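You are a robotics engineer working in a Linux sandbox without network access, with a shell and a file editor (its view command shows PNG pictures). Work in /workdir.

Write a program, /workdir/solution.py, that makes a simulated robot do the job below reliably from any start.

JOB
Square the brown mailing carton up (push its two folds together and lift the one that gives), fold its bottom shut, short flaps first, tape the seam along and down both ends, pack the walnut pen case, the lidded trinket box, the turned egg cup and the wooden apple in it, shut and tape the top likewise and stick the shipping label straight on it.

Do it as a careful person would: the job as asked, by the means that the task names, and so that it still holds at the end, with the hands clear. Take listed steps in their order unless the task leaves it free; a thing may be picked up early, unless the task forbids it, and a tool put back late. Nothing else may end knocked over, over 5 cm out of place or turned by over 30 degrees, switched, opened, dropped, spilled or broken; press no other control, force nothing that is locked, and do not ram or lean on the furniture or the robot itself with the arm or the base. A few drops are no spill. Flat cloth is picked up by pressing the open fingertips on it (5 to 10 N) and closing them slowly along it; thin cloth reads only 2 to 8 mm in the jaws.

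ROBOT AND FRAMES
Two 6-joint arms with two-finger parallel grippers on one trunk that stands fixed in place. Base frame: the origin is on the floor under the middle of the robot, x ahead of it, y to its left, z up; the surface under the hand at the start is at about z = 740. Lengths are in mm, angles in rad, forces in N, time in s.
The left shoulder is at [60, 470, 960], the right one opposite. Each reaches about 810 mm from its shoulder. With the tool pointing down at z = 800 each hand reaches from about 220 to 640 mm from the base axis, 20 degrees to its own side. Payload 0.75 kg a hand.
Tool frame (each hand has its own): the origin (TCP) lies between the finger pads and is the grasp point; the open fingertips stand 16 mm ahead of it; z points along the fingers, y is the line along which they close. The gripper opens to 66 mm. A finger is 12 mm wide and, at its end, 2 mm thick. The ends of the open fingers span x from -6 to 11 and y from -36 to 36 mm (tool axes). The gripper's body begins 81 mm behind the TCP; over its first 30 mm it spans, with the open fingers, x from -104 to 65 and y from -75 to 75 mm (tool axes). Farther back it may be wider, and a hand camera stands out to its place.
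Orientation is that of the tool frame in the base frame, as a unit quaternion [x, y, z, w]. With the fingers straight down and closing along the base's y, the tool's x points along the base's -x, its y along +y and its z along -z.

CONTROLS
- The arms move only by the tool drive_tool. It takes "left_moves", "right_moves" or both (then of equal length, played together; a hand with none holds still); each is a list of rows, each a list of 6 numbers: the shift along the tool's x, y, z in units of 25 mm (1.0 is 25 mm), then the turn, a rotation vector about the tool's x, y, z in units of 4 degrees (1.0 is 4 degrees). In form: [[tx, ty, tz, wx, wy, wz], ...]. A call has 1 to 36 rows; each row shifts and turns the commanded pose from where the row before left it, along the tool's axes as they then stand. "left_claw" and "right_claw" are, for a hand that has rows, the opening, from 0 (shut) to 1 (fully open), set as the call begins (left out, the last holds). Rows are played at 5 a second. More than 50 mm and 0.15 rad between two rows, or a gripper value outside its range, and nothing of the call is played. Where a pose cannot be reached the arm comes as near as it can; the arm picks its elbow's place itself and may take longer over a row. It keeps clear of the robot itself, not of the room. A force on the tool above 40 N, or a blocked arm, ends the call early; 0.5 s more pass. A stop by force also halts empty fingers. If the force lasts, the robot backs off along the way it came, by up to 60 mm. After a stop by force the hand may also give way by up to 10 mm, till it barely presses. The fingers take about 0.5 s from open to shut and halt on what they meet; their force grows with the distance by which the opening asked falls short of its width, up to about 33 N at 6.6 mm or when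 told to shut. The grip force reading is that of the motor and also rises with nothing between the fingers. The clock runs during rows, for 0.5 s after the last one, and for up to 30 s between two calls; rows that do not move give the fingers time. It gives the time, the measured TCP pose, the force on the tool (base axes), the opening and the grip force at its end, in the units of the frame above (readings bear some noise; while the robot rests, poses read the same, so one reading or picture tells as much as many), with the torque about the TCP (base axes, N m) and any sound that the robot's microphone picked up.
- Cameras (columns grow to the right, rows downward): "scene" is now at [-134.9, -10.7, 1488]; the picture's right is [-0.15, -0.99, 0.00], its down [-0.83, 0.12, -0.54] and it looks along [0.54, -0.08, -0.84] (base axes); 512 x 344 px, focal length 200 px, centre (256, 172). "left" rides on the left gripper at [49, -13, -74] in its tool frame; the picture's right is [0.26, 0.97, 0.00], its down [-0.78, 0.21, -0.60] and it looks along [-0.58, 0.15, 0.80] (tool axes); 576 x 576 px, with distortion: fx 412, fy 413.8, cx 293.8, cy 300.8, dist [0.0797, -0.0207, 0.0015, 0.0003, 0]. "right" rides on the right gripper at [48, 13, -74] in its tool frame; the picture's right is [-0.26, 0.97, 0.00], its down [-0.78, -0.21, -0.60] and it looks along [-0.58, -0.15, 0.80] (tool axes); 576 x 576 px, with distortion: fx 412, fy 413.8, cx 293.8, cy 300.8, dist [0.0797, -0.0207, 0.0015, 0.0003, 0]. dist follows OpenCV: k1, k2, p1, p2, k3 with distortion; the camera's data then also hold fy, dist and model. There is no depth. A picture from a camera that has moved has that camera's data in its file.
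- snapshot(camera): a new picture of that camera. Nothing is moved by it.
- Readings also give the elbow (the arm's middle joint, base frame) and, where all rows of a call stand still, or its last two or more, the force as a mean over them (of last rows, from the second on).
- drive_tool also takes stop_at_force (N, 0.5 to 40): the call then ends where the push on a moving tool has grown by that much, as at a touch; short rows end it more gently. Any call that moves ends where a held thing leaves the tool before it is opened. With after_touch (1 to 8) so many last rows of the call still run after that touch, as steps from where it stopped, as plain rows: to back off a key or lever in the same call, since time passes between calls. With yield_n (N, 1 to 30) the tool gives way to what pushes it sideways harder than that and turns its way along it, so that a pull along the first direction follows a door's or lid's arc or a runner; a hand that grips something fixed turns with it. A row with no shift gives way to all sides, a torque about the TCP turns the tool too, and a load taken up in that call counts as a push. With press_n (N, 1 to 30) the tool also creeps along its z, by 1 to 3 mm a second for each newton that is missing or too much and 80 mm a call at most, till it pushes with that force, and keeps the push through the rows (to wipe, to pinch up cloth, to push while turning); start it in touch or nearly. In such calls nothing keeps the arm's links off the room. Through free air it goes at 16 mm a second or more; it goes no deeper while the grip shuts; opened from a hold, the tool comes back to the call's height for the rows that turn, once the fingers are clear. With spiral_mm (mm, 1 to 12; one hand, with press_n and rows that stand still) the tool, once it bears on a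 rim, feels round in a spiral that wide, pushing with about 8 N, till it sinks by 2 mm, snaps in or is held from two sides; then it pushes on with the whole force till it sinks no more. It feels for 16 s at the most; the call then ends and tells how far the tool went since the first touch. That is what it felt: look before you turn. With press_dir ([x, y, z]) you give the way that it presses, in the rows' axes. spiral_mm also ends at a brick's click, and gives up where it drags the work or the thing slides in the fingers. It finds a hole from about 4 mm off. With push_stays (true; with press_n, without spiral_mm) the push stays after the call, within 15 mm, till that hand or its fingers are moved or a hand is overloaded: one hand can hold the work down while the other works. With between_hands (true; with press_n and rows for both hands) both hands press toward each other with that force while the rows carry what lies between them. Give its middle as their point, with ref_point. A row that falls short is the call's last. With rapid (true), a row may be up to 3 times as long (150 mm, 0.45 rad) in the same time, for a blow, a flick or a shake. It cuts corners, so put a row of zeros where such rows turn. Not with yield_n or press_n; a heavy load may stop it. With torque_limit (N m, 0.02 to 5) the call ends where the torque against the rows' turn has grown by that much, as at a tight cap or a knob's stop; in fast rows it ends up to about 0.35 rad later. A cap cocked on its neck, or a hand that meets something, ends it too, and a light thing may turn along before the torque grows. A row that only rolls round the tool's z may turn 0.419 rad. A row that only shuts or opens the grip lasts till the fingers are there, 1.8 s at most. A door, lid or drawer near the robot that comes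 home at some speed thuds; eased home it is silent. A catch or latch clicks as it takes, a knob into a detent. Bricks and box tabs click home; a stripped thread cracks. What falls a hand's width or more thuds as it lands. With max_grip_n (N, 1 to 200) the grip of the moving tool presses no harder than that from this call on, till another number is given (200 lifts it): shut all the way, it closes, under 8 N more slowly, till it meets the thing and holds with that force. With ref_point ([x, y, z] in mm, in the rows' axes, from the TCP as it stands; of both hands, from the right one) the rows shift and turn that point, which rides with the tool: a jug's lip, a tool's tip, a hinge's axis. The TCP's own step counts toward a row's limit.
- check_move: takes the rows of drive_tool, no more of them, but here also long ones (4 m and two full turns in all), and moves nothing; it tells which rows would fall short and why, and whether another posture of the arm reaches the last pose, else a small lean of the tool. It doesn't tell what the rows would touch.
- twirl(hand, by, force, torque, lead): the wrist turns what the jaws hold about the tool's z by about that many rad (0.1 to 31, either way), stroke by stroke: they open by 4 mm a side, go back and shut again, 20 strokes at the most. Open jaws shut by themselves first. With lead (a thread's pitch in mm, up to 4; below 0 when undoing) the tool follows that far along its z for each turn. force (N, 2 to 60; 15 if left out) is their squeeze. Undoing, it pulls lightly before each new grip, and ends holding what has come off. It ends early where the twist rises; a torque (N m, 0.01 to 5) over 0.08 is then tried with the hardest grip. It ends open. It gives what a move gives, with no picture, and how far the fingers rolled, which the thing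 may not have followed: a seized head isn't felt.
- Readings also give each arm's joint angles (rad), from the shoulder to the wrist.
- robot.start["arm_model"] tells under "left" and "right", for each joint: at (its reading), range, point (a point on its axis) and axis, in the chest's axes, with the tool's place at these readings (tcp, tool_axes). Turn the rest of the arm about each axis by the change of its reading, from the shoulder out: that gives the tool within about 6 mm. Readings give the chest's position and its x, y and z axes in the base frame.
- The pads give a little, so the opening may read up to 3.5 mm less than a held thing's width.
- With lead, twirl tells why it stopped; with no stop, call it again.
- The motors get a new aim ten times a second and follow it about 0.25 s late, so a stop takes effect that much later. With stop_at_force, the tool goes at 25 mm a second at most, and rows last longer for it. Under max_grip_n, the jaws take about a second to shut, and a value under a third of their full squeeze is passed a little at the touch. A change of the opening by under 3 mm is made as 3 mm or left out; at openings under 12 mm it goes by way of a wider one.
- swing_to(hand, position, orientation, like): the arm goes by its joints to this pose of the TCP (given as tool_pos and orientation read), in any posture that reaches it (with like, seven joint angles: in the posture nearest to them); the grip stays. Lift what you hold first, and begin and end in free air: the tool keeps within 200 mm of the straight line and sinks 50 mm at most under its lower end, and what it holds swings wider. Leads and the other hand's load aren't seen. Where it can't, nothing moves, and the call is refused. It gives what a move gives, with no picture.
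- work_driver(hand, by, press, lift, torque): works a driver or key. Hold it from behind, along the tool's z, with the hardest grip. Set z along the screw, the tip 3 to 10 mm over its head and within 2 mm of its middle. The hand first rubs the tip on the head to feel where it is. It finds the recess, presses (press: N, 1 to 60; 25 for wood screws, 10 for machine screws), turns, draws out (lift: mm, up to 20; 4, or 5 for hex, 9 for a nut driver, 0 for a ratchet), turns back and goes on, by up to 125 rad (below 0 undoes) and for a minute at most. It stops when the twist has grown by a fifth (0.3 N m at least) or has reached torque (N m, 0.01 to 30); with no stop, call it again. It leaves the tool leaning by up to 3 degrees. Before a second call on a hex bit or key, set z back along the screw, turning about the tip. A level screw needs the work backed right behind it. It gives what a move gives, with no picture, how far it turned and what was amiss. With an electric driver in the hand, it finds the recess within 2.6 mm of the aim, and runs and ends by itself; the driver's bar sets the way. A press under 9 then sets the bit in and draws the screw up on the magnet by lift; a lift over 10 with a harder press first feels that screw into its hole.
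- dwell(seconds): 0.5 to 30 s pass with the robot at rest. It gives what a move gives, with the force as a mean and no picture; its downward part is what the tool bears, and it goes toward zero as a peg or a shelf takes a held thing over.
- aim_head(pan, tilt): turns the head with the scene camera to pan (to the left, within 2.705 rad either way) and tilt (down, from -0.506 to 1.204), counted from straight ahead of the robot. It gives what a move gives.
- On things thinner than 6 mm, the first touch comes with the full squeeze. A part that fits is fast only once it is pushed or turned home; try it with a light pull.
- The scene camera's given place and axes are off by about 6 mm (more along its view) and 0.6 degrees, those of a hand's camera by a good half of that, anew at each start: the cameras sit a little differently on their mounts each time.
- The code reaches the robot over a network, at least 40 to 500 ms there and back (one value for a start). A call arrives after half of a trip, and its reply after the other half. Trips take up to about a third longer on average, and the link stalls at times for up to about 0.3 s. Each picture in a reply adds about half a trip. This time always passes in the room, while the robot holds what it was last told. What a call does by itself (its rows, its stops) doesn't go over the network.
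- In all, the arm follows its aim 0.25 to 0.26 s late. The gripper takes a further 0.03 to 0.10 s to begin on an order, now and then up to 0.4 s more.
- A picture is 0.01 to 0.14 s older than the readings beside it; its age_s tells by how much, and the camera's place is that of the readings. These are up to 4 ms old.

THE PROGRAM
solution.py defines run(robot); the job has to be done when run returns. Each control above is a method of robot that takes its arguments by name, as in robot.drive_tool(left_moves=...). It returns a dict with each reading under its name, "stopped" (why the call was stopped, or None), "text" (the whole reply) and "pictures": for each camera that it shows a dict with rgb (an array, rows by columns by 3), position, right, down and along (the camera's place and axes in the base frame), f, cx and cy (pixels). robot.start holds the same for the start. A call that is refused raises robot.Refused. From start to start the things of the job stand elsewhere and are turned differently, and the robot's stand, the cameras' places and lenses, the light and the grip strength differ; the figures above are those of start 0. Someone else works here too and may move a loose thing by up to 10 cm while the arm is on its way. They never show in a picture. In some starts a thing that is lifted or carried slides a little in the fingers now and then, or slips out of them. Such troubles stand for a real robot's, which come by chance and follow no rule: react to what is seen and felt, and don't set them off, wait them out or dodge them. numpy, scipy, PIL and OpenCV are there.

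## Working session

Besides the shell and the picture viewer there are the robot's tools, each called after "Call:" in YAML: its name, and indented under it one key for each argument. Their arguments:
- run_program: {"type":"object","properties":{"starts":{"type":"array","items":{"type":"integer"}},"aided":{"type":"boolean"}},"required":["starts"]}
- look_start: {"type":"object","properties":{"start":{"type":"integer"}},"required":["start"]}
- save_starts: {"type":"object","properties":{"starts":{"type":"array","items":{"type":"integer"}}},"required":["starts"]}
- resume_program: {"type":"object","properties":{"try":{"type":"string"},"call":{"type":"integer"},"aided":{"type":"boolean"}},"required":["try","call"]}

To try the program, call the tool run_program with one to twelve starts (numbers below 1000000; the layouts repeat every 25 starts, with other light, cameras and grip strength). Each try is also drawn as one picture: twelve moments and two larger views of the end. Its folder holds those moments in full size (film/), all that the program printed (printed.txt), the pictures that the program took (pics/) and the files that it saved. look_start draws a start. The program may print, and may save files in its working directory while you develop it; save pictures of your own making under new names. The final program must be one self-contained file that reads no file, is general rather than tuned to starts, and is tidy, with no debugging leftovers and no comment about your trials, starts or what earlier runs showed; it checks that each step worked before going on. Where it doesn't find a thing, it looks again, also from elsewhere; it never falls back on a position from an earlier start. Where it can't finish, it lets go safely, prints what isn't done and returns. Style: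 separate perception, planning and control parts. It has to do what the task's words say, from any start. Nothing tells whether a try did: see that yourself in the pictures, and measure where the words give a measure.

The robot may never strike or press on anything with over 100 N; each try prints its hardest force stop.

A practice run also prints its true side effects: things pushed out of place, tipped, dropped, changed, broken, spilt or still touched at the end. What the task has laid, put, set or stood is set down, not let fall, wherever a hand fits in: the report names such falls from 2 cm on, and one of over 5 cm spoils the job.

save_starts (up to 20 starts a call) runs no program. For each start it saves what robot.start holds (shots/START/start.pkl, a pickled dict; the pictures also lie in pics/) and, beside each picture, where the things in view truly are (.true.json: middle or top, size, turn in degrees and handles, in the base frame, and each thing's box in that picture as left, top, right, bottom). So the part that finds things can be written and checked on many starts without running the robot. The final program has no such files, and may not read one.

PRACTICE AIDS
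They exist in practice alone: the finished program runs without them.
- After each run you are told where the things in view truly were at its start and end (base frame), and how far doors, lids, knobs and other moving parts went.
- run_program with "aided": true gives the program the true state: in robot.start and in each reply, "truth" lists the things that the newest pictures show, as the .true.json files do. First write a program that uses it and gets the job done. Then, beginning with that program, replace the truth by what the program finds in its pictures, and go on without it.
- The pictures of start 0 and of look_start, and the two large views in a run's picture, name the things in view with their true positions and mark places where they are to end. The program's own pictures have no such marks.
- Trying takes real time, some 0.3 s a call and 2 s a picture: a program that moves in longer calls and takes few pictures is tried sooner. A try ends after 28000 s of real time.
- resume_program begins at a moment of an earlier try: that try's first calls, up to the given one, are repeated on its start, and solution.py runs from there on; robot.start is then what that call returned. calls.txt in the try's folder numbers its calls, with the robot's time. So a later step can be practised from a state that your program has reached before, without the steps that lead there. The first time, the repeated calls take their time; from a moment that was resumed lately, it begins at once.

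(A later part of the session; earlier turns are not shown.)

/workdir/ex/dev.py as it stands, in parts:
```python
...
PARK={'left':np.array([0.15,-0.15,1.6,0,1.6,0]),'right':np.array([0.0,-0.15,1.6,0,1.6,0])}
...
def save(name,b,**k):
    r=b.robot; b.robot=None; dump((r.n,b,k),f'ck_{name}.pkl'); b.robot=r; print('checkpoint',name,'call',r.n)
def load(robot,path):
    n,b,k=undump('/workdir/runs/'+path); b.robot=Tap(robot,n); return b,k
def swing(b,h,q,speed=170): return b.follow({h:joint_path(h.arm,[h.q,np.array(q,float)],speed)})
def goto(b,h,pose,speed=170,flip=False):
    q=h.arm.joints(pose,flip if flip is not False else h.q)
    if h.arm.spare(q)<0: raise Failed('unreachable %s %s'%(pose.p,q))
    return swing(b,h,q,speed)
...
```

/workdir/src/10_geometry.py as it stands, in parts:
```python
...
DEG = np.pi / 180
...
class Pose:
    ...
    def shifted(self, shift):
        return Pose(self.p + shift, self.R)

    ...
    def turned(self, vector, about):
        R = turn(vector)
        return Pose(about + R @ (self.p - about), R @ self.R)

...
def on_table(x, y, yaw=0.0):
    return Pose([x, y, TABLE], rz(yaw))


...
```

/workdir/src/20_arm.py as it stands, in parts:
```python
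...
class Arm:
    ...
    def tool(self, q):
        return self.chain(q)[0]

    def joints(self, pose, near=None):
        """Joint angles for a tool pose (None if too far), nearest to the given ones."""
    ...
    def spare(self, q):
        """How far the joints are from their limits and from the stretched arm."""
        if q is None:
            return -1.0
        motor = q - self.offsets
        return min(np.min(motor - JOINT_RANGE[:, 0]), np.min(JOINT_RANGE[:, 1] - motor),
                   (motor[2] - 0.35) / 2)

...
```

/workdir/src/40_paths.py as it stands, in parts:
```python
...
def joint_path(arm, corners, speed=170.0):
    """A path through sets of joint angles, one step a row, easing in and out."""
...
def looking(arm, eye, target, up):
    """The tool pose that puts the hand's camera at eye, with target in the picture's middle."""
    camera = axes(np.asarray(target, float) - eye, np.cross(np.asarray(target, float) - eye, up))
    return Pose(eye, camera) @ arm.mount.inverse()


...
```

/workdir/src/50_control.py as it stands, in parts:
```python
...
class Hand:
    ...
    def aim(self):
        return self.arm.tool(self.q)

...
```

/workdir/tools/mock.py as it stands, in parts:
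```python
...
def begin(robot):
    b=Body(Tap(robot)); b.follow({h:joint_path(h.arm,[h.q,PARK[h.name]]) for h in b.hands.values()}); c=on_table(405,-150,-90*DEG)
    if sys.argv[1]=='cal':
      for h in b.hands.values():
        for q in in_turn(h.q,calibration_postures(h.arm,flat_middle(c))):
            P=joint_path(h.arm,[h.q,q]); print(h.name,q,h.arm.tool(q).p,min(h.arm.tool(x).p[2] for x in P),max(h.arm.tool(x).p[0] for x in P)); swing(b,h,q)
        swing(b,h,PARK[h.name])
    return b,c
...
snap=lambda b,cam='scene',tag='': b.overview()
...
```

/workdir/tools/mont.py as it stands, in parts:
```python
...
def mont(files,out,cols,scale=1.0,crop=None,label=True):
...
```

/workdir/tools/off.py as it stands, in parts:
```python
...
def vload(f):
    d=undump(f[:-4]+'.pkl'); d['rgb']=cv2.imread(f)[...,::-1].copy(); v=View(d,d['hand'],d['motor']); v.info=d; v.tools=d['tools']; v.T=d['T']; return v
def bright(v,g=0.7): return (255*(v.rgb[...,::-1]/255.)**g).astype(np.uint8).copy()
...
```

```bash
cd /workdir && cat src/32_carton.py src/40_paths.py src/50_control.py ex/dev.py
```

```text
# ======================================================================================
# Perception: the carton, and the arms' errors as measured against it
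# ======================================================================================

LONG, SHORT, HEIGHT, FLAP, CARD = 210.0, 140.0, 101.0, 71.0, 3.4


def flat_carton(pose):
    """The boxes of the flat carton. Its x runs from the left fold to the right one, its y to
    the top flaps, and its origin lies under the middle of the lower long wall."""
    low, high, layer = CARD / 2, CARD / 2 + SHORT * np.sin(2 * DEG), 3.3
    left, right = -LONG / 2, LONG / 2 + SHORT
    boxes = []
    for x0, z0, x1, z1 in ((left, low, left + LONG, low), (left + LONG, low, right, high),
                           (right - LONG, high + layer, right, high + layer),
                           (left, low + layer, left + SHORT, high + layer)):
        wall = pose @ Pose([(x0 + x1) / 2, 0, (z0 + z1) / 2], ry(-np.arctan2(z1 - z0, x1 - x0)))
        hinge = HEIGHT / 2 - (0 if x1 - x0 > SHORT + 1 else 3.6)
        boxes.append(box_corners(wall, [x1 - x0 + 2, HEIGHT, CARD]))
        for end in (-1, 1):
            flap = wall @ Pose([0, end * (hinge + FLAP / 2), 0])
            boxes.append(box_corners(flap, [x1 - x0 - 5, FLAP + 0.6, CARD]))
    return np.array(boxes)


def flat_middle(pose):
    return pose([SHORT / 2, 0, 5])


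def top_view(view, image, z, low, high, cell):
    """The image as seen from straight above, on the plane at height z; rows go along x."""
    x, y = np.meshgrid(np.arange(low[0], high[0], cell), np.arange(low[1], high[1], cell),
                       indexing="ij")
    pixels = view.project(np.stack([x, y, np.full_like(x, z)], axis=-1))
    return view.sample(image, pixels), view.holds(pixels)


def find_flat_carton(view):
    """The flat carton's pose from the head's picture, or None."""
    low, cell = np.array([60.0, -800.0]), 4.0
    warmth, seen = top_view(view, view.warmth, TABLE + 8, low, (900, 500), cell)
    bright = top_view(view, view.smooth.max(axis=2), TABLE + 8, low, (900, 500), cell)[0]
    score = (((warmth > 0.11) & (warmth < 0.36) & (bright > 80)) * 1.0 - (warmth < -0.04)) * seen
    grid = np.stack(np.meshgrid(*[np.arange(-62, 63) * cell] * 2, indexing="ij"), axis=-1)
    half, best = np.array([(LONG + SHORT) / 2, HEIGHT / 2 + FLAP]), (0.0, None)
    for yaw in np.arange(-180, 0, 3) * DEG:
        beyond = np.max(np.abs(grid @ rz(yaw)[:2, :2]) - half, axis=-1)
        inside, rim = beyond < 0, (beyond > 0) & (beyond < 20)
        fit = cv2.filter2D(score, -1, inside / inside.sum() - 0.3 * rim / rim.sum(),
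                           borderType=cv2.BORDER_CONSTANT)
        peak = np.unravel_index(fit.argmax(), fit.shape)
        if fit[peak] > best[0]:
            best = (fit[peak], on_table(*(low + cell * np.array(peak)), yaw) @ Pose(-X * SHORT / 2))
    if best[0] < 0.75:
        return None
    return refit_flat_carton([view], best[1], (5, 3, 2))


def refit_flat_carton(views, pose, reaches):
    x = np.array([*pose.p[:2], pose.yaw])
    for reach in reaches:
        outlines = [Outline(view, flat_carton(on_table(*x))).snap(reach) for view in views]

        def misses(x):
            boxes = flat_carton(on_table(*x))
            return np.concatenate([outline.misses(boxes) for outline in outlines])

        x, _ = robust_fit(misses, x, [30, 30, 0.2], max(reach / 5, 0.7))
    return on_table(*x)


def lock_on(view, boxes):
    """The boxes' outline in a view whose camera may be off by some degrees, or None."""
    guess = view.pose
    x, spread = np.zeros(6), np.array([15.0] * 3 + [0.06] * 3)

    def camera(x):
        return Pose(guess.p + x[:3], turn(x[3:]) @ guess.R)

    for reach in (70, 50, 30, 15, 8, 4, 3):
        outline = Outline(view, boxes).snap(reach)
        if len(outline.rows) < 40:
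            break
        x, _ = robust_fit(lambda x: outline.misses(boxes, camera(x)), x, spread, reach / 4,
                          np.zeros(6))
        view.pose = camera(x)
    view.pose = guess
    if len(outline.rows) < 60 or np.median(np.abs(outline.misses(boxes, camera(x)))) > 0.7:
        return None
    return outline


ERROR_SPREAD = np.r_[np.array([1.0, 0.5, 0.5, 3.0, 1.0, 4.0]) * DEG, [4.0] * 3, [0.3 * DEG] * 3]


def calibrate(arms, outlines, carton):
    """Fits both arms' errors and the flat carton's pose to outlines from the hand cameras.
    Returns that pose and each outline's median miss in pixels."""

    def each(x):
        arms["left"].errors, arms["right"].errors = x[:12], x[12:24]
        boxes = flat_carton(on_table(*x[24:]))
        return [o.misses(boxes, camera_pose(arms[o.view.hand], o.view.motor)) for o in outlines]

    x = np.r_[arms["left"].errors, arms["right"].errors, carton.p[:2], carton.yaw]
    centre, spread = np.r_[np.zeros(24), x[24:]], np.r_[ERROR_SPREAD, ERROR_SPREAD, 30, 30, 0.1]
    for scale in (30, 4, 1):
        x, _ = robust_fit(lambda x: np.concatenate(each(x)), x, spread, scale, centre, rounds=2)
    return on_table(*x[24:]), [np.median(np.abs(miss)) for miss in each(x)]


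def camera_pose(arm, motor):
    return arm.tool(motor + arm.offsets) @ arm.mount


# ======================================================================================
# Planning: paths
# ======================================================================================


def pointing(direction, x_toward=None, roll=0.0):
    """A tool orientation with the fingers along direction."""
    return axes(direction, -X if x_toward is None else np.asarray(x_toward, float)) @ rz(roll)


def straight_paths(ways, speed):
    """Joint paths, one step a row, for {key: (arm, joints now, poses from the present one on)}.
    All ways have equally many poses and pass them together."""
    paths = {key: [q] for key, (_, q, _) in ways.items()}
    legs = len(next(iter(ways.values()))[2]) - 1
    step, spin = speed * ROW_TIME, min(speed / 1000, 0.12)
    lengths = [max(max(np.array(way[k].apart(way[k + 1])) / [step, spin]) for _, _, way in ways.values())
               for k in range(legs)]
    marks = np.r_[0, np.cumsum(lengths) + 1e-6 * np.arange(1, legs + 1)]
    for mark in np.linspace(0, marks[-1], int(np.ceil(marks[-1])) + 1)[1:]:
        k = min(np.searchsorted(marks, mark) - 1, legs - 1)
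        for key, (arm, _, way) in ways.items():
            pose = way[k].toward(way[k + 1], (mark - marks[k]) / (marks[k + 1] - marks[k]))
            q = arm.joints(pose, paths[key][-1])
            if q is None or arm.spare(q) < -0.04 or np.max(np.abs(q - paths[key][-1])) > 0.9:
                raise Failed(f"the {arm.name} arm can't pass {np.round(pose.p)}")
            paths[key].append(q)
    return {key: path[1:] for key, path in paths.items()}


def joint_path(arm, corners, speed=170.0):
    """A path through sets of joint angles, one step a row, easing in and out."""
    fine = np.concatenate([np.linspace(a, b, 24, endpoint=False) for a, b in zip(corners, corners[1:])]
                          + [corners[-1:]])
    poses = [arm.tool(q) for q in fine]
    steps = [max(*(np.array(a.apart(b)) / [speed * ROW_TIME, min(speed / 1400, 0.125)]), change / 0.14)
             for a, b, change in zip(poses, poses[1:], np.abs(np.diff(fine, axis=0)).max(axis=1))]
    marks = np.r_[0, np.cumsum(steps)]
    count = int(np.ceil(marks[-1])) + 2
    pace = np.cumsum(np.minimum(1, np.minimum(np.arange(count) + 1, count - np.arange(count)) / 2.5))
    return list(np.column_stack([np.interp(pace / pace[-1] * marks[-1], marks, joint)
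                                 for joint in fine.T]))


def looking(arm, eye, target, up):
    """The tool pose that puts the hand's camera at eye, with target in the picture's middle."""
    camera = axes(np.asarray(target, float) - eye, np.cross(np.asarray(target, float) - eye, up))
    return Pose(eye, camera) @ arm.mount.inverse()


def calibration_postures(arm, middle, count=8):
    """Postures that show the flat carton from many sides and tell most about the arm's errors."""
    rng, probe = np.random.default_rng(0), Arm(arm.name)
    marks = middle + np.array([[x, y, 0] for x in (-110, 110) for y in (-150, 150)])
    options = []
    for _ in range(6000):
        eye = middle + rng.uniform([-250, -400, 230], [150, 400, 450])
        up = rz(rng.uniform(0, 2 * np.pi))[:, 0]
        pose = looking(arm, eye, middle, up).turned(np.zeros(3), eye)
        pose = pose.turned(8 * DEG * pose.R[:, 1], eye)
        q = arm.joints(pose)
        if (arm.spare(q) > 0.12 and q[4] > 0.35 and abs(q[3]) < 1.5 and abs(q[5]) < 2.4
                and 930 < pose.p[2] and 250 < pose.p[0] < 600 and pose.R[2, 2] < -0.2
                and 340 < np.linalg.norm(eye - middle) < 540):
            def seen(errors):
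                probe.errors = errors
                local = camera_pose(probe, q).inverse()(marks)
                return (local[:, :2] / local[:, 2:]).ravel() * 412

            J = np.column_stack([seen(0.01 * e) - seen(0 * e) for e in np.diag(ERROR_SPREAD)]) * 100
            options.append((q, J.T @ J))
            if len(options) == 80:
                break
    chosen, information = [], np.eye(12)
    while options and len(chosen) < count:
        best = int(np.argmax([np.linalg.slogdet(information + gain)[1] for _, gain in options]))
        q, gain = options.pop(best)
        chosen.append(q)
        information += gain
    return chosen


def in_turn(start, postures):
    """The postures in an order that keeps the moves between them short."""
    left, ordered = list(postures), [start]
    while left:
        ordered.append(left.pop(int(np.argmin([np.abs(q - ordered[-1]).max() for q in left]))))
    return ordered[1:]


# ======================================================================================
# Control
# ======================================================================================

ROW_TIME = 0.2


class Hand:
    """What one arm has been told, and what it has read."""

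    def __init__(self, name):
        self.name, self.arm = name, Arm(name)
        self.motor = self.read = self.force = self.gap = None
        self.sent = None             # the commanded pose, as the robot counts it
        self.goal = None             # the joint angles wanted, as motor readings
        self.sense = np.zeros(6)     # the way each joint moved last
        self.trim = np.zeros(6)      # correction learnt at the present goal
        self.push = np.zeros(3)      # force that the tool is to exert
        self.load = None             # weight (N) of what it carries, and its place on the tool

    @property
    def q(self):
        return self.goal + self.arm.offsets

    @property
    def aim(self):
        return self.arm.tool(self.q)

    @property
    def pose(self):
        return self.arm.tool(self.motor + self.arm.offsets)

    def restart(self):
        """Takes the measured pose for the commanded one, as the robot does after a stop."""
        self.sent, self.goal = self.read, self.motor.copy()
        self.sense, self.trim, self.push = np.zeros(6), np.zeros(6), np.zeros(3)

    def row(self, q, push=None):
        """The row that leads to true joint angles q, ahead of friction, push and load."""
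        goal = q - self.arm.offsets
        step = goal - self.goal
        self.sense = np.clip(self.sense + step / (0.15 * DEG), -1, 1)
        self.trim *= np.exp(-np.abs(step) / (6 * DEG))
        self.goal, tool = goal, self.arm.tool(q)
        if push is not None:
            self.push = np.array(push, float)
        torques = self.arm.torques(q, self.push, tool.p)
        if self.load is not None:
            torques += self.arm.torques(q, Z * self.load[0], tool(self.load[1]))
        target = self.arm.tool(goal + self.trim - self.arm.friction_lag(q, self.sense)
                               + torques / JOINT_STIFFNESS)
        distance, angle = self.sent.apart(target)
        target = self.sent.toward(target, min(1, 49 / max(distance, 1e-6), 0.147 / max(angle, 1e-6)))
        change, self.sent = self.sent.inverse() @ target, target
        return [*map(float, change.p / 25), *map(float, turn_vector(change.R) / (4 * DEG))]


class Body:
    """Moves the arms along true poses and takes pictures."""

    def __init__(self, robot):
        self.robot = robot
        self.hands = {name: Hand(name) for name in HANDS}
        self.left, self.right = self.hands["left"], self.hands["right"]
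        self.take(robot.start)
        for hand in self.hands.values():
            hand.restart()

    def take(self, reply):
        self.reply = reply
        for name, hand in self.hands.items():
            hand.read = Pose(reply[f"{name}_tool_pos"],
                             Rotation.from_quat(reply[f"{name}_orientation"]).as_matrix())
            rough = np.delete(np.array(reply[f"{name}_joint angles"], float), 2)
            fine = hand.arm.joints(hand.read, rough)
            agree = fine is not None and np.max(np.abs(fine - rough)) < 0.008
            hand.motor = fine if agree else rough
            hand.force = np.array(reply[f"{name}_force"], float)
            hand.gap = reply[f"{name}_finger_gap"]

    def follow(self, paths, claws=None, pushes=None, **options):
        """Plays joint paths ({hand: one set of angles a row}) together. pushes gives, for a
        hand, the force to exert at each row. Returns why it stopped early, or None."""
        count = max(len(path) for path in paths.values())
        for first in range(0, count, 36):
            call = dict(options)
            for hand, path in paths.items():
                force = (pushes or {}).get(hand, [None])
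                call[f"{hand.name}_moves"] = [
                    hand.row(path[min(k, len(path) - 1)], force[min(k, len(force) - 1)])
                    for k in range(first, min(first + 36, count))]
                if claws and hand in claws:
                    call[f"{hand.name}_claw"] = float(np.clip(claws[hand] / FULL_GAP, 0, 1))
            self.take(self.robot.drive_tool(**call))
            if self.reply["stopped"]:
                for hand in paths:
                    hand.restart()
                return self.reply["stopped"]
        return None

    def move(self, goals, speed=120.0, pushes=None, **options):
        """Moves hands straight to poses ({hand: pose, or a list of poses}), together."""
        ways = {hand: [hand.aim] + (way if isinstance(way, list) else [way])
                for hand, way in goals.items()}
        paths = straight_paths({hand: (hand.arm, hand.q, way) for hand, way in ways.items()}, speed)
        ramps = {hand: np.linspace(hand.push, force, len(paths[hand]) + 1)[1:]
                 for hand, force in (pushes or {}).items()}
        return self.follow(paths, pushes=ramps, **options)

    def settle(self, *hands, within=1.2):
        """Corrects the command until the free-moving hands read where they should be."""
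        for _ in range(4):
            off = [hand for hand in hands if np.any(np.array(hand.pose.apart(hand.aim))
                                                    > [within, 0.6 * within * DEG])]
            if not off:
                return
            for hand in off:
                miss = hand.goal - hand.motor
                clear = np.abs(miss) > 0.08 * DEG
                hand.sense = np.where(clear, np.sign(miss), hand.sense)
                hand.trim = np.clip(hand.trim + 0.8 * miss * clear, -3 * DEG, 3 * DEG)
            self.follow({hand: [hand.q] for hand in off})

    def claw(self, hand, gap, rows=3, **options):
        return self.follow({hand: [hand.q] * rows}, claws={hand: gap}, **options)

    def look(self, hand):
        picture = self.robot.snapshot(camera=hand.name)["pictures"][hand.name]
        view = View(picture, hand.name, hand.motor.copy())
        motor = hand.arm.joints(view.pose @ CAMERA_MOUNT[hand.name].inverse(), hand.motor)
        if motor is not None and np.max(np.abs(motor - hand.motor)) < 0.03:
            view.motor = motor
        view.pose = camera_pose(hand.arm, view.motor)
        return view

    def overview(self):
        return View(self.robot.snapshot(camera="scene")["pictures"]["scene"])

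    def aim_head(self, pan, tilt):
        self.take(self.robot.aim_head(pan=pan, tilt=tilt))


import pickle, os, sys, json, time
np.set_printoptions(precision=1, suppress=True, linewidth=200)
PARK={'left':np.array([0.15,-0.15,1.6,0,1.6,0]),'right':np.array([0.0,-0.15,1.6,0,1.6,0])}
class Tap:
    """counts calls, keeps the newest truth"""
    def __init__(s,robot,n0=0):
        s.r=robot; s.start=robot.start; s.Refused=robot.Refused; s.n=n0; s.T={}; s.note(robot.start)
    def note(s,rep):
        for t in rep.get('truth') or []: s.T[t['name'].replace('brown mailing carton','c').strip()]=dict(t,n=s.n)
    def __getattr__(s,k):
        if k.startswith('__'): raise AttributeError(k)
        def f(**a):
            rep=getattr(s.r,k)(**a); s.n+=1; s.note(rep)
            if rep.get('stopped'): print(s.n,'STOP',rep['stopped'])
            for l in rep.get('text','').split('\n'):
                if 'sound' in l or 'heard' in l: print(s.n,l)
            return rep
        return f
class _P(pickle.Pickler):
    def persistent_id(s,o): return o.__name__ if isinstance(o,type) and globals().get(o.__name__) is o else None
class _U(pickle.Unpickler):
    def persistent_load(s,n): return globals()[n]
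def dump(o,path):
    with open(path,'wb') as f: _P(f).dump(o)
def undump(path): return _U(open(path,'rb')).load()
def save(name,b,**k):
    r=b.robot; b.robot=None; dump((r.n,b,k),f'ck_{name}.pkl'); b.robot=r; print('checkpoint',name,'call',r.n)
def load(robot,path):
    n,b,k=undump('/workdir/runs/'+path); b.robot=Tap(robot,n); return b,k
def swing(b,h,q,speed=170): return b.follow({h:joint_path(h.arm,[h.q,np.array(q,float)],speed)})
def goto(b,h,pose,speed=170,flip=False):
    q=h.arm.joints(pose,flip if flip is not False else h.q)
    if h.arm.spare(q)<0: raise Failed('unreachable %s %s'%(pose.p,q))
    return swing(b,h,q,speed)
def show(b,h,tag=''):
    d=h.pose.p-h.aim.p
    print(b.robot.n,tag,h.name[0],h.pose.p,'err',d,turn_vector(h.pose.R@h.aim.R.T)/DEG,'F',h.force,'gap',h.gap)
def angles(b):
    T=b.robot.T; n=b.robot.n
    return ' '.join('%s=%.0f'%(''.join(w[0] for w in k.split()[1:]),t['now']) for k,t in sorted(T.items()) if 'now' in t and k[:2]=='c ' and t['n']==n)
def snap(b,cam='scene',tag=''):
    v=b.overview() if cam=='scene' else b.look(b.hands[cam])
    T=b.robot.T; n=b.robot.n
    print(n,'snap',cam,tag,angles(b),*[(k,T[k].get('centre',T[k].get('top')),T[k].get('yaw'),T[k].get('tilt')) for k in('c','red tape gun') if k in T and T[k]['n']==n])
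    keep(b,v,cam,tag)
    return v
def begin(robot):
    b=Body(Tap(robot))
    b.follow({h:joint_path(h.arm,[h.q,PARK[h.name]]) for h in b.hands.values()})
    b.aim_head(-0.25,0.9); c=find_flat_carton(b.overview()); O=[]; V=[]
    for h in b.hands.values():
        for q in in_turn(h.q,calibration_postures(h.arm,flat_middle(c))):
            swing(b,h,q); v=b.look(h); V.append((h.name,v.motor,b.robot.n)); o=lock_on(v,flat_carton(c))
            if o: O.append(o)
        swing(b,h,PARK[h.name])
    dump((V,c,b.robot.T),'calviews.pkl'); c,m=calibrate({n:h.arm for n,h in b.hands.items()},O,c)
    print('carton',c.p,c.yaw/DEG,'miss',np.round(m,2).tolist())
    for h in b.hands.values(): print(h.name,h.arm.errors[:6]/DEG,h.arm.errors[6:9])
    return b,c

def keep(b,v,cam,tag=''):
    os.makedirs('v',exist_ok=True); n=b.robot.n; cv2.imwrite('v/%03d_%s.png'%(n,cam),v.rgb[...,::-1])
    dump(dict(position=v.pose.p,right=v.pose.R[:,0],down=v.pose.R[:,1],along=v.pose.R[:,2],f=v.focal[0],fy=v.focal[1],cx=v.centre[0]+.5,cy=v.centre[1]+.5,dist=v.dist,hand=v.hand,motor=v.motor,tools={k:h.pose for k,h in b.hands.items()},gaps={k:h.gap for k,h in b.hands.items()},T=b.robot.T,n=n,tag=tag),'v/%03d_%s.pkl'%(n,cam))
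```

```bash
cd /workdir && cat tools/build.sh tools/mock.py tools/off.py tools/mont.py ex/e4.py; ls runs; ls runs/010_start4 runs/010_start4/*/ | head -120; nproc; free -g
```

```text
#!/bin/sh
# tools/build.sh [experiment]  -> solution.py
cd /workdir
if [ -n "$1" ]; then cat src/*.py ex/dev.py "$@" > solution.py; else cat src/*.py > solution.py; fi
python3 -m py_compile solution.py
"""kinematic stand-in: catches refused rows and python errors. usage: mock.py [ckpt]"""
import sys,pickle,numpy as np
sys.argv.append('')
exec(open('/workdir/solution.py').read())
import os; os.makedirs('/workdir/tmp/mock/pics',exist_ok=True); os.chdir('/workdir/tmp/mock')
class Mock:
    class Refused(Exception): pass
    def __init__(s):
        s.start=pickle.load(open('/workdir/shots/4/start.pkl','rb')); s.A={h:Arm(h) for h in HANDS}; s.t=0; s.gap={h:66. for h in HANDS}; s.low=1e9
        s.q={h:np.delete(s.start[h+'_joint angles'],2) for h in HANDS}; s.P={h:s.A[h].tool(s.q[h]) for h in HANDS}
    def sync(s,b):
        for n,h in b.hands.items(): s.P[n]=h.sent; s.q[n]=h.motor
    def rep(s):
        r=dict(s.start,stopped=None,text='',time=s.t,truth=[])
        for h in HANDS:
            r[h+'_tool_pos']=s.P[h].p; r[h+'_orientation']=Rotation.from_matrix(s.P[h].R).as_quat(); r[h+'_joint angles']=np.insert(s.q[h],2,0); r[h+'_finger_gap']=s.gap[h]
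        return r
    def drive_tool(s,**a):
        n=set()
        for h in HANDS:
            if h+'_moves' not in a: continue
            assert 1<=len(a[h+'_moves'])<=36; n.add(len(a[h+'_moves']))
            if h+'_claw' in a: s.gap[h]=max(a[h+'_claw']*66,3)
            for r in a[h+'_moves']:
                r=np.array(r); assert np.linalg.norm(r[:3])<=2 and np.linalg.norm(r[3:])*4*DEG<=.15
                s.P[h]=s.P[h]@Pose(r[:3]*25,turn(r[3:]*4*DEG)); q=s.A[h].joints(s.P[h],s.q[h])
                if s.A[h].spare(q)<-0.05: print('MOCK limit',h,s.P[h].p,q)
                if q is not None: s.q[h]=q
        assert len(n)==1; s.t+=.2*n.pop()+.5
        return s.rep()
    def snapshot(s,camera): return dict(pictures=s.start['pictures'],text='',stopped=None)
    def aim_head(s,**k): return s.rep()
    def dwell(s,**k): return s.rep()
_load=load
def load(robot,path):
    b,k=_load(robot,path); robot.sync(b); return b,k
def begin(robot):
    b=Body(Tap(robot)); b.follow({h:joint_path(h.arm,[h.q,PARK[h.name]]) for h in b.hands.values()}); c=on_table(405,-150,-90*DEG)
    if sys.argv[1]=='cal':
      for h in b.hands.values():
        for q in in_turn(h.q,calibration_postures(h.arm,flat_middle(c))):
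            P=joint_path(h.arm,[h.q,q]); print(h.name,q,h.arm.tool(q).p,min(h.arm.tool(x).p[2] for x in P),max(h.arm.tool(x).p[0] for x in P)); swing(b,h,q)
        swing(b,h,PARK[h.name])
    return b,c
if sys.argv[1]!='v': show=lambda *a,**k:None
_snap=snap
snap=lambda b,cam='scene',tag='': b.overview()
m=Mock(); run(m); print('mock ok, time',m.t)
import glob,pickle,json,time,sys
for f in sorted(glob.glob('/workdir/src/*.py')): exec(open(f).read())
exec(open('/workdir/ex/dev.py').read())
sys.path.append('/workdir/tools'); from mont import mont
def picture(f):
    d=json.load(open(f[:-4]+'.json')); d['rgb']=cv2.imread(f)[...,::-1].copy(); return d
def posed(f):
    v=View(picture(f)); p,R,tp,tR,T=pickle.load(open(f[:-4]+'.pose','rb')); v.pose=Pose(p,R); v.tool=Pose(tp,tR); v.T={t['name']:t for t in T}; return v

def vload(f):
    d=undump(f[:-4]+'.pkl'); d['rgb']=cv2.imread(f)[...,::-1].copy(); v=View(d,d['hand'],d['motor']); v.info=d; v.tools=d['tools']; v.T=d['T']; return v
def bright(v,g=0.7): return (255*(v.rgb[...,::-1]/255.)**g).astype(np.uint8).copy()
def drawbox(im,v,B,c=(0,0,255),k=1):
    for i,j in BOX_EDGES:
        U=v.project(np.linspace(B[i],B[j],8))*k+(k-1)/2; cv2.polylines(im,[np.round(U*4).astype(np.int32)],False,c,1,cv2.LINE_AA,2)
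import sys,cv2,numpy as np
def mont(files,out,cols,scale=1.0,crop=None,label=True):
    ims=[]
    for f in files:
        im=cv2.imread(f) if isinstance(f,str) else f
        if crop: im=im[crop[1]:crop[3],crop[0]:crop[2]]
        im=cv2.resize(im,None,fx=scale,fy=scale,interpolation=cv2.INTER_CUBIC if scale>1 else cv2.INTER_AREA)
        if label and isinstance(f,str): cv2.putText(im,'/'.join(f.split('/')[-3:]).replace('pics/','')[-30:],(3,14),0,0.45,(0,255,255),1)
        ims.append(im)
    h=max(i.shape[0] for i in ims);w=max(i.shape[1] for i in ims)
    rows=(len(ims)+cols-1)//cols
    M=np.zeros((rows*h,cols*w,3),np.uint8)
    for k,i in enumerate(ims): M[k//cols*h:k//cols*h+i.shape[0],k%cols*w:k%cols*w+i.shape[1]]=i
    cv2.imwrite(out,M)
if __name__=='__main__':
    mont(sys.argv[4:],sys.argv[1],int(sys.argv[2]),float(sys.argv[3]))
def run(robot):
    b,c=begin(robot); save('cal',b,c=c); L,R=b.left,b.right
    DOWN=pointing(-Z)
    for p in ([440,-520,900],[500,-500,880],[380,-540,870]):
        goto(b,R,Pose(p,ry(30*DEG)@DOWN)); show(b,R); b.settle(R); show(b,R); snap(b,'right')
    goto(b,R,Pose([400,-150,950],DOWN))
    goto(b,L,looking(L.arm,np.array([400,200,1050.]),[400,-150,1030],-Z)); snap(b,'left')
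    goto(b,R,Pose([400,-150,950],rz(90*DEG)@DOWN)); snap(b,'left')
    goto(b,R,Pose([400,-150,950],rz(-90*DEG)@DOWN)); snap(b,'left')
    swing(b,R,PARK['right'])
    for e in ([300,200,900.],[330,150,1100.]):
        goto(b,L,looking(L.arm,np.array(e),[180,-200,800],-Z)); snap(b,'left')
002_start1
004_start4
005_start19
005_start2
005_start44
006_start4
007_start4
008_start4
009_start4
010_start4
runs/010_start4:
calls.txt
calviews.pkl
ck_cal.pkl
film
film.png
pics
printed.txt
solution.py

runs/010_start4/film/:
00_0s.png
01_10s.png
02_26s.png
03_38s.png
04_52s.png
05_65s.png
06_79s.png
07_93s.png
08_105s.png
09_114s.png
10_129s.png
11_140s.png

runs/010_start4/pics/:
000_left.json
000_left.png
000_right.json
000_right.png
000_scene.json
000_scene.png
003_scene.json
003_scene.png
006_left.json
006_left.png
008_left.json
008_left.png
011_left.json
011_left.png
013_left.json
013_left.png
016_left.json
016_left.png
018_left.json
018_left.png
021_left.json
021_left.png
023_left.json
023_left.png
028_right.json
028_right.png
030_right.json
030_right.png
033_right.json
033_right.png
036_right.json
036_right.png
040_right.json
040_right.png
043_right.json
043_right.png
044_right.pose
045_right.json
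045_right.png
048_right.json
048_right.png
050_right.pose
053_right.pose
056_left.pose
057_right.json
057_right.png
058_left.pose
060_left.pose
063_left.pose
064_right.json
064_right.png
065_left.pose
067_right.json
067_right.png
071_left.json
071_left.png
074_left.json
074_left.png
077_left.json
077_left.png
081_left.json
081_left.png
083_left.json
083_left.png
2
               total        used        free      shared  buff/cache   available
Mem:               3           0           3           0           0           3
Swap:              0           0           0
```

Call:
look_start:
  start: 4

```text
time: 0.0
left_tool_pos: [275.7, 86.6, 1068.8]
left_orientation: [0.002, 1.0, 0.007, -0.004]
left_force: [-0.5, -0.3, 0.1]
left_ft_torque: [-0.02, -0.02, -0.01]
left_finger_gap: 66.1
left_finger_force: 0.1
left_joint angles: [1.058, 0.3, 0.0, 1.14, 0.0, 1.719, 1.054]
left_elbow: [131.1, 342.9, 1228.9]
right_tool_pos: [359.2, -212.3, 980.7]
right_orientation: [-0.002, 1.0, -0.004, -0.005]
right_force: [0.3, 0.8, -0.7]
right_ft_torque: [0.0, 0.0, 0.03]
right_finger_gap: 66.1
right_finger_force: 0.2
right_joint angles: [0.712, 0.155, 0.0, 1.639, 0.0, 1.36, 0.707]
right_elbow: [140.0, -401.1, 1246.9]
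chest position: [-0.1, -0.1, 960.0]
chest axes: [[1.0, -0.0004, 0.0], [0.0004, 1.0, 0.0], [0.0, 0.0, 1.0]]
head pan, tilt: [-0.305, 0.707]
pictures: runs/011_start4/pics/000_scene.png, runs/011_start4/pics/000_right.png, runs/011_start4/pics/000_left.png
```

View /workdir/runs/011_start4/pics/000_scene.png

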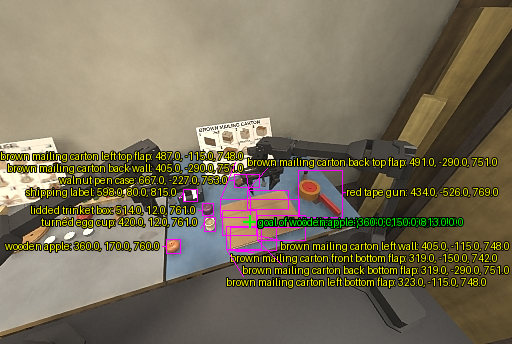

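```bash
cd /workdir && python3 tools/mont.py tmp/m.png 3 0.9 runs/010_start4/pics/057_right.png runs/010_start4/pics/064_right.png runs/010_start4/pics/067_right.png; python3 -c "
import json
for t in json.load(open('shots/4/pics/000_scene.true.json')) if isinstance(json.load(open('shots/4/pics/000_scene.true.json')),list) else json.load(open('shots/4/pics/000_scene.true.json'))['things']: print(t)
"
```

```text
{'name': 'brown mailing carton', 'centre': [405.0, -150.0, 742.0], 'size': [210.0, 101.0, 4.0], 'yaw': -90.0, 'tilt': 0, 'foot_top_z': [740.0, 743.0]}
{'name': 'walnut pen case', 'centre': [667.0, -227.0, 753.0], 'size': [144.0, 40.0, 26.0], 'yaw': -71.0, 'tilt': 0, 'foot_top_z': [740.0, 766.0], 'box': [234, 174, 259, 187]}
{'name': 'brown mailing carton inside', 'top': [360.0, -150.0, 813.0], 'size': [198.0, 128.0], 'yaw': -90.0}
{'name': 'lidded trinket box', 'centre': [514.0, 12.0, 761.0], 'size': [52.0, 52.0, 43.0], 'yaw': -66.0, 'tilt': 0, 'foot_top_z': [740.0, 783.0], 'box': [202, 203, 213, 215]}
{'name': 'turned egg cup', 'centre': [420.0, 12.0, 761.0], 'size': [44.0, 44.0, 42.0], 'yaw': 89.0, 'tilt': 0, 'foot_top_z': [740.0, 782.0], 'box': [204, 217, 215, 231]}
{'name': 'wooden apple', 'centre': [360.0, 170.0, 760.0], 'size': [54.0, 54.0, 41.0], 'yaw': -154.0, 'tilt': 0, 'foot_top_z': [740.0, 781.0], 'box': [166, 239, 180, 253]}
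{'name': 'shipping label', 'centre': [598.0, 80.0, 815.0], 'size': [60.0, 100.0, 0.0], 'yaw': -90.0, 'tilt': 0, 'foot_top_z': [814.0, 816.0], 'box': [183, 189, 197, 201]}
{'name': 'brown mailing carton front bottom flap', 'centre': [319.0, -150.0, 742.0], 'handles': [[291.0, -116.0, 742.0]], 'moves': 'turns', 'axis': [0.0, 1.0, 0.0], 'pivot': [354.0, -150.0, 742.0], 'now': 0.0, 'shut_open': [90.0, 0.0], 'box': [230, 227, 276, 250]}
{'name': 'brown mailing carton back bottom flap', 'centre': [319.0, -290.0, 751.0], 'handles': [[291.0, -324.0, 751.0]], 'moves': 'turns', 'axis': [0.0, -1.0, 0.0], 'pivot': [354.0, -290.0, 751.0], 'now': 0.0, 'shut_open': [90.0, 0.0], 'box': [257, 215, 305, 240]}
{'name': 'brown mailing carton back wall', 'centre': [405.0, -290.0, 751.0], 'moves': 'turns', 'axis': [-1.0, 0.0, 0.0], 'pivot': [405.0, -395.0, 749.0], 'now': 178.0, 'shut_open': [90.0, 0.0], 'box': [250, 199, 299, 227]}
{'name': 'brown mailing carton left bottom flap', 'centre': [323.0, -115.0, 748.0], 'handles': [[295.0, -137.0, 749.0]], 'moves': 'turns', 'axis': [0.0, -1.0, 0.03], 'pivot': [358.0, -115.0, 748.0], 'now': 0.0, 'shut_open': [90.0, 0.0], 'box': [226, 226, 261, 249]}
{'name': 'brown mailing carton left wall', 'centre': [405.0, -115.0, 748.0], 'moves': 'turns', 'axis': [-1.0, 0.0, 0.0], 'pivot': [405.0, -185.0, 749.0], 'now': 2.0, 'shut_open': [90.0, 0.0], 'box': [222, 210, 256, 235]}
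{'name': 'brown mailing carton front top flap', 'centre': [491.0, -150.0, 742.0], 'handles': [[519.0, -150.0, 742.0]], 'moves': 'turns', 'axis': [0.0, -1.0, 0.0], 'pivot': [456.0, -150.0, 742.0], 'now': 0.0, 'shut_open': [90.0, 0.0]}
{'name': 'brown mailing carton back top flap', 'centre': [491.0, -290.0, 751.0], 'handles': [[518.0, -290.0, 751.0]], 'moves': 'turns', 'axis': [0.0, 1.0, 0.0], 'pivot': [456.0, -290.0, 751.0], 'now': 0.0, 'shut_open': [90.0, 0.0], 'box': [247, 190, 288, 209]}
{'name': 'brown mailing carton left top flap', 'centre': [487.0, -115.0, 748.0], 'handles': [[515.0, -115.0, 748.0]], 'moves': 'turns', 'axis': [0.0, 1.0, -0.03], 'pivot': [452.0, -115.0, 748.0], 'now': 0.0, 'shut_open': [90.0, 0.0], 'box': [220, 199, 250, 217]}
{'name': 'red tape gun', 'centre': [434.0, -526.0, 769.0], 'size': [307.0, 125.0, 58.0], 'yaw': 10.0, 'tilt': 0, 'foot_top_z': [740.0, 798.0], 'handles': [[345.0, -559.0, 769.0]], 'box': [298, 170, 342, 217]}
```

View /workdir/tmp/m.png

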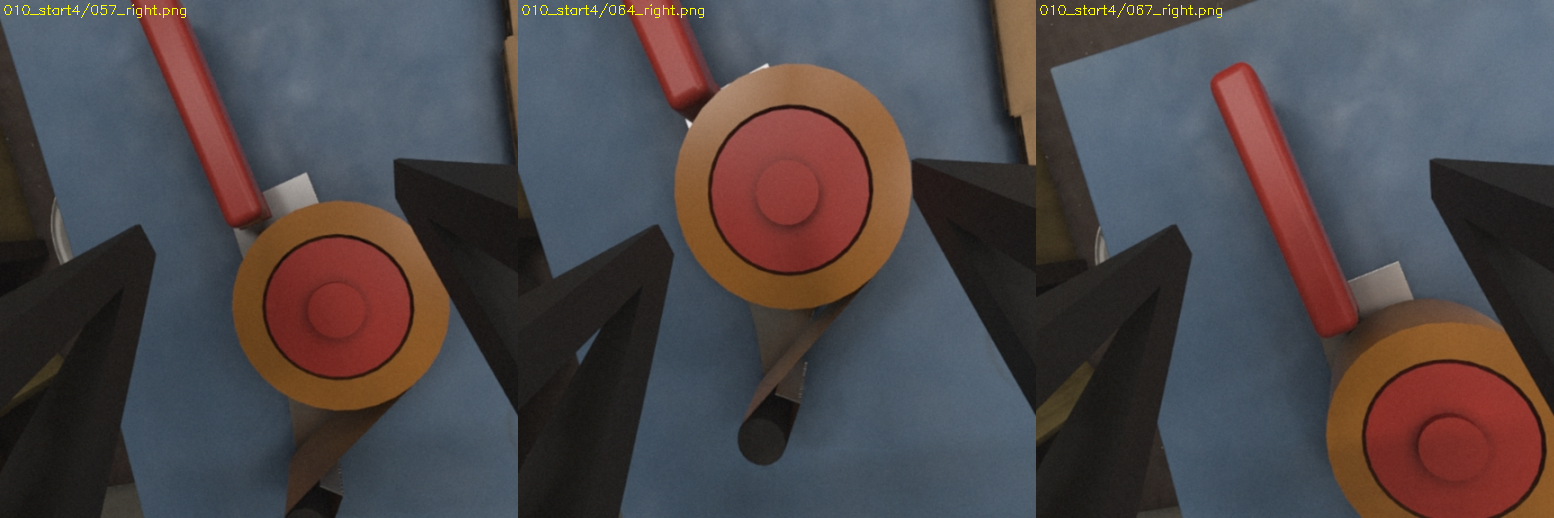

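```bash
cd /workdir && cat > ex/e5.py <<'EOF'
def run(robot):
    b,c=begin(robot); save('cal',b,c=c); L,R=b.left,b.right
    G=on_table(434,-526,10*DEG)
    nose=G([135,0,29]); mid=G([20,0,29]); han=G([-94,-17,29])
    def view(h,eye,tgt,up=Z,tilt=14):
        eye=np.array(eye,float)
        for u in (up,-up,X,-X,Y,-Y):
            try:
                P=looking(h.arm,eye,tgt,u); P=P.turned(tilt*DEG*P.R[:,1],eye)
                q=h.arm.joints(P,h.q)
                if h.arm.spare(q)>0.03 and P.p[2]>825: break
            except Exception as e: pass
        else: print('no view',eye); return
        way=joint_path(h.arm,[h.q,q])
        if min(h.arm.tool(x).p[2] for x in way)<822:
            goto(b,h,h.aim.shifted(Z*100)); goto(b,h,P.shifted(Z*100))
        goto(b,h,P); snap(b,h.name)
    view(R,mid+[0,0,330],mid,X)
    view(R,nose+[0,0,190],nose,X)
    view(R,nose+[-30,130,150],nose)
    view(R,nose+[-30,-130,150],nose)
    view(R,han+[0,130,150],han)
    view(R,han+[0,-130,150],han)
    view(R,han+[0,0,190],han,X)
    swing(b,R,PARK['right'])
    for e in ([330,200,960.],[380,-100,1100.]):
        view(L,e,[180,-200,800.])
    view(L,[300,-80,1100.],[180,-80,800.])
    swing(b,L,PARK['left']); save('seen',b,c=c)
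EOF
tools/build.sh ex/e5.py && python3 tools/mock.py
```

```text
checkpoint cal call 1
checkpoint seen call 29
mock ok, time 70.5
```

Call:
run_program:
  starts: [4]
  aided: true

```text
start 4: the program ran to its end; ended at 179 s after 67 calls; force stops 0; side effects: none; picture: runs/012_start4/film.png
truly, at the start (base frame, mm): brown mailing carton middle [405.0, -150.0, 742.0], turned -90.0 degrees; walnut pen case middle [667.0, -227.0, 753.0], turned -71.0 degrees; brown mailing carton inside top [360.0, -150.0, 813.0], turned -90.0 degrees; lidded trinket box middle [514.0, 12.0, 761.0], turned -66.0 degrees; turned egg cup middle [420.0, 12.0, 761.0], turned 89.0 degrees; wooden apple middle [360.0, 170.0, 760.0], turned -154.0 degrees; shipping label middle [598.0, 80.0, 815.0], turned -90.0 degrees; brown mailing carton front bottom flap middle [319.0, -150.0, 742.0], turned to 0.0 degrees (shut 90.0, open 0.0); brown mailing carton back bottom flap middle [319.0, -290.0, 751.0], turned to 0.0 degrees (shut 90.0, open 0.0); brown mailing carton back wall middle [405.0, -290.0, 751.0], turned to 178.0 degrees (shut 90.0, open 0.0); brown mailing carton left bottom flap middle [323.0, -115.0, 748.0], turned to 0.0 degrees (shut 90.0, open 0.0); brown mailing carton left wall middle [405.0, -115.0, 748.0], turned to 2.0 degrees (shut 90.0, open 0.0); brown mailing carton front top flap middle [491.0, -150.0, 742.0], turned to 0.0 degrees (shut 90.0, open 0.0); brown mailing carton back top flap middle [491.0, -290.0, 751.0], turned to 0.0 degrees (shut 90.0, open 0.0); brown mailing carton left top flap middle [487.0, -115.0, 748.0], turned to 0.0 degrees (shut 90.0, open 0.0); red tape gun middle [434.0, -526.0, 769.0], turned 10.0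 degrees
truly, at the end (base frame, mm): brown mailing carton middle [405.0, -150.0, 742.0], turned -90.0 degrees; walnut pen case middle [667.0, -227.0, 753.0], turned -71.0 degrees; brown mailing carton inside top [360.0, -150.0, 813.0], turned -90.0 degrees; lidded trinket box middle [514.0, 12.0, 761.0], turned -66.0 degrees; turned egg cup middle [420.0, 12.0, 761.0], turned 89.0 degrees; wooden apple middle [360.0, 170.0, 760.0], turned -154.0 degrees; shipping label middle [598.0, 80.0, 815.0], turned -90.0 degrees; red tape gun middle [458.0, -605.0, 769.0], turned 59.0 degrees; brown mailing carton right wall middle [405.0, -325.0, 744.0], turned to 2.0 degrees (shut 90.0, open 0.0); brown mailing carton back wall middle [405.0, -290.0, 751.0], turned to 178.0 degrees (shut 90.0, open 0.0); brown mailing carton back bottom flap middle [319.0, -290.0, 751.0], turned to 0.0 degrees (shut 90.0, open 0.0); brown mailing carton right top flap middle [487.0, -325.0, 744.0], turned to -0.0 degrees (shut 90.0, open 0.0); brown mailing carton back top flap middle [491.0, -290.0, 751.0], turned to 0.0 degrees (shut 90.0, open 0.0); three-armed yoke middle [615.0, 399.0, 751.0], turned 180.0 degrees
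truly, parts that move: brown mailing carton front bottom flap turns from 90 (shut) to 0 (open) degrees: 0 at the start, 0 to 0 on the way, 0 at the end; brown mailing carton back bottom flap turns from 90 (shut) to 0 (open) degrees: 0 at the start, 0 to 0 on the way, 0 at the end; brown mailing carton back wall turns from 90 (shut) to 0 (open) degrees: 178 at the start, 178 to 178 on the way, 178 at the end; brown mailing carton left bottom flap turns from 90 (shut) to 0 (open) degrees: 0 at the start, 0 to 0 on the way, 0 at the end; brown mailing carton left wall turns from 90 (shut) to 0 (open) degrees: 2 at the start, 2 to 2 on the way, 2 at the end; brown mailing carton front top flap turns from 90 (shut) to 0 (open) degrees: 0 at the start, 0 to 0 on the way, 0 at the end; brown mailing carton back top flap turns from 90 (shut) to 0 (open) degrees: 0 at the start, 0 to 0 on the way, 0 at the end; brown mailing carton left top flap turns from 90 (shut) to 0 (open) degrees: 0 at the start, 0 to 0 on the way, 0 at the end
carton [ 412.5 -147.6  740. ] -89.28172859341726 miss [0.28, 0.21, 0.4, 0.19, 0.26, 0.29, 0.26, 0.26, 0.39, 0.29, 0.47, 0.29, 0.22, 0.36, 0.52, 0.3]
left [-0.8  0.3 -0.3  0.3  0.2  2.8] [  3.7  -0.4 -10.9]
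right [ 0.9  0.5 -0.7 -1.  -2.3 -0.7] [-1.6 -1.2  2.6]
checkpoint cal call 38
40 snap right  bbf=0 btf=0 bw=178 rbf=-0 rtf=-0 rw=2 ('c', [405.0, -150.0, 742.0], -90.0, 0) ('red tape gun', [434.0, -526.0, 769.0], 10.0, 0)
42 snap right  bbf=0 btf=0 bw=178 ftf=0 ltf=0 lw=2 ('c', [405.0, -150.0, 742.0], -90.0, 0) ('red tape gun', [434.0, -526.0, 769.0], 10.0, 0)
46 snap right  bbf=0 btf=0 bw=178 fbf=0 ftf=0 ltf=0 lw=2 ('c', [405.0, -150.0, 742.0], -90.0, 0) ('red tape gun', [434.0, -526.0, 769.0], 10.0, 0)
50 snap right  bbf=0 btf=0 bw=178 ftf=0 rtf=-0 ('c', [405.0, -150.0, 742.0], -90.0, 0) ('red tape gun', [434.0, -526.0, 769.0], 10.0, 0)
54 snap right  bbf=0 btf=0 bw=178 fbf=0 ftf=0 lbf=0 lw=2 ('c', [405.0, -150.0, 742.0], -90.0, 0) ('red tape gun', [434.0, -526.0, 769.0], 10.0, 0)
56 snap right  bbf=0 btf=0 bw=178 rbf=-0 rw=2 ('c', [405.0, -150.0, 742.0], -90.0, 0) ('red tape gun', [458.0, -605.0, 769.0], 58.0, 0)
58 snap right  bbf=0 btf=0 bw=178 fbf=0 ftf=0 rtf=-0 rw=2 ('c', [405.0, -150.0, 742.0], -90.0, 0) ('red tape gun', [458.0, -605.0, 769.0], 59.0, 0)
61 snap left  bbf=0 bw=178 fbf=0 lbf=0 ltf=0 lw=2 rtf=-0 rw=2 ('red tape gun', [458.0, -605.0, 769.0], 59.0, 0)
63 snap left  bbf=0 btf=0 bw=178 fbf=0 lbf=0 ltf=0 lw=2 rtf=-0 rw=2 ('red tape gun', [458.0, -605.0, 769.0], 59.0, 0)
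65 snap left  bbf=0 bw=178 fbf=0 ftf=0 lbf=0 ltf=0 lw=2 rw=2 ('c', [405.0, -150.0, 742.0], -90.0, 0) ('red tape gun', [458.0, -605.0, 769.0], 59.0, 0)
checkpoint seen call 67
```

```bash
cd /workdir && ls runs/012_start4/v | head -30; cat > tmp/a.py <<'EOF'
exec(open('/workdir/tools/off.py').read())
ims=[bright(vload('runs/012_start4/v/%03d_right.png'%n),0.6) for n in (40,42,46,50,54,56)]
mont(ims,'tmp/m.png',3,0.95)
EOF
python3 tmp/a.py
```

```text
040_right.pkl
040_right.png
042_right.pkl
042_right.png
046_right.pkl
046_right.png
050_right.pkl
050_right.png
054_right.pkl
054_right.png
056_right.pkl
056_right.png
058_right.pkl
058_right.png
061_left.pkl
061_left.png
063_left.pkl
063_left.png
065_left.pkl
065_left.png
```

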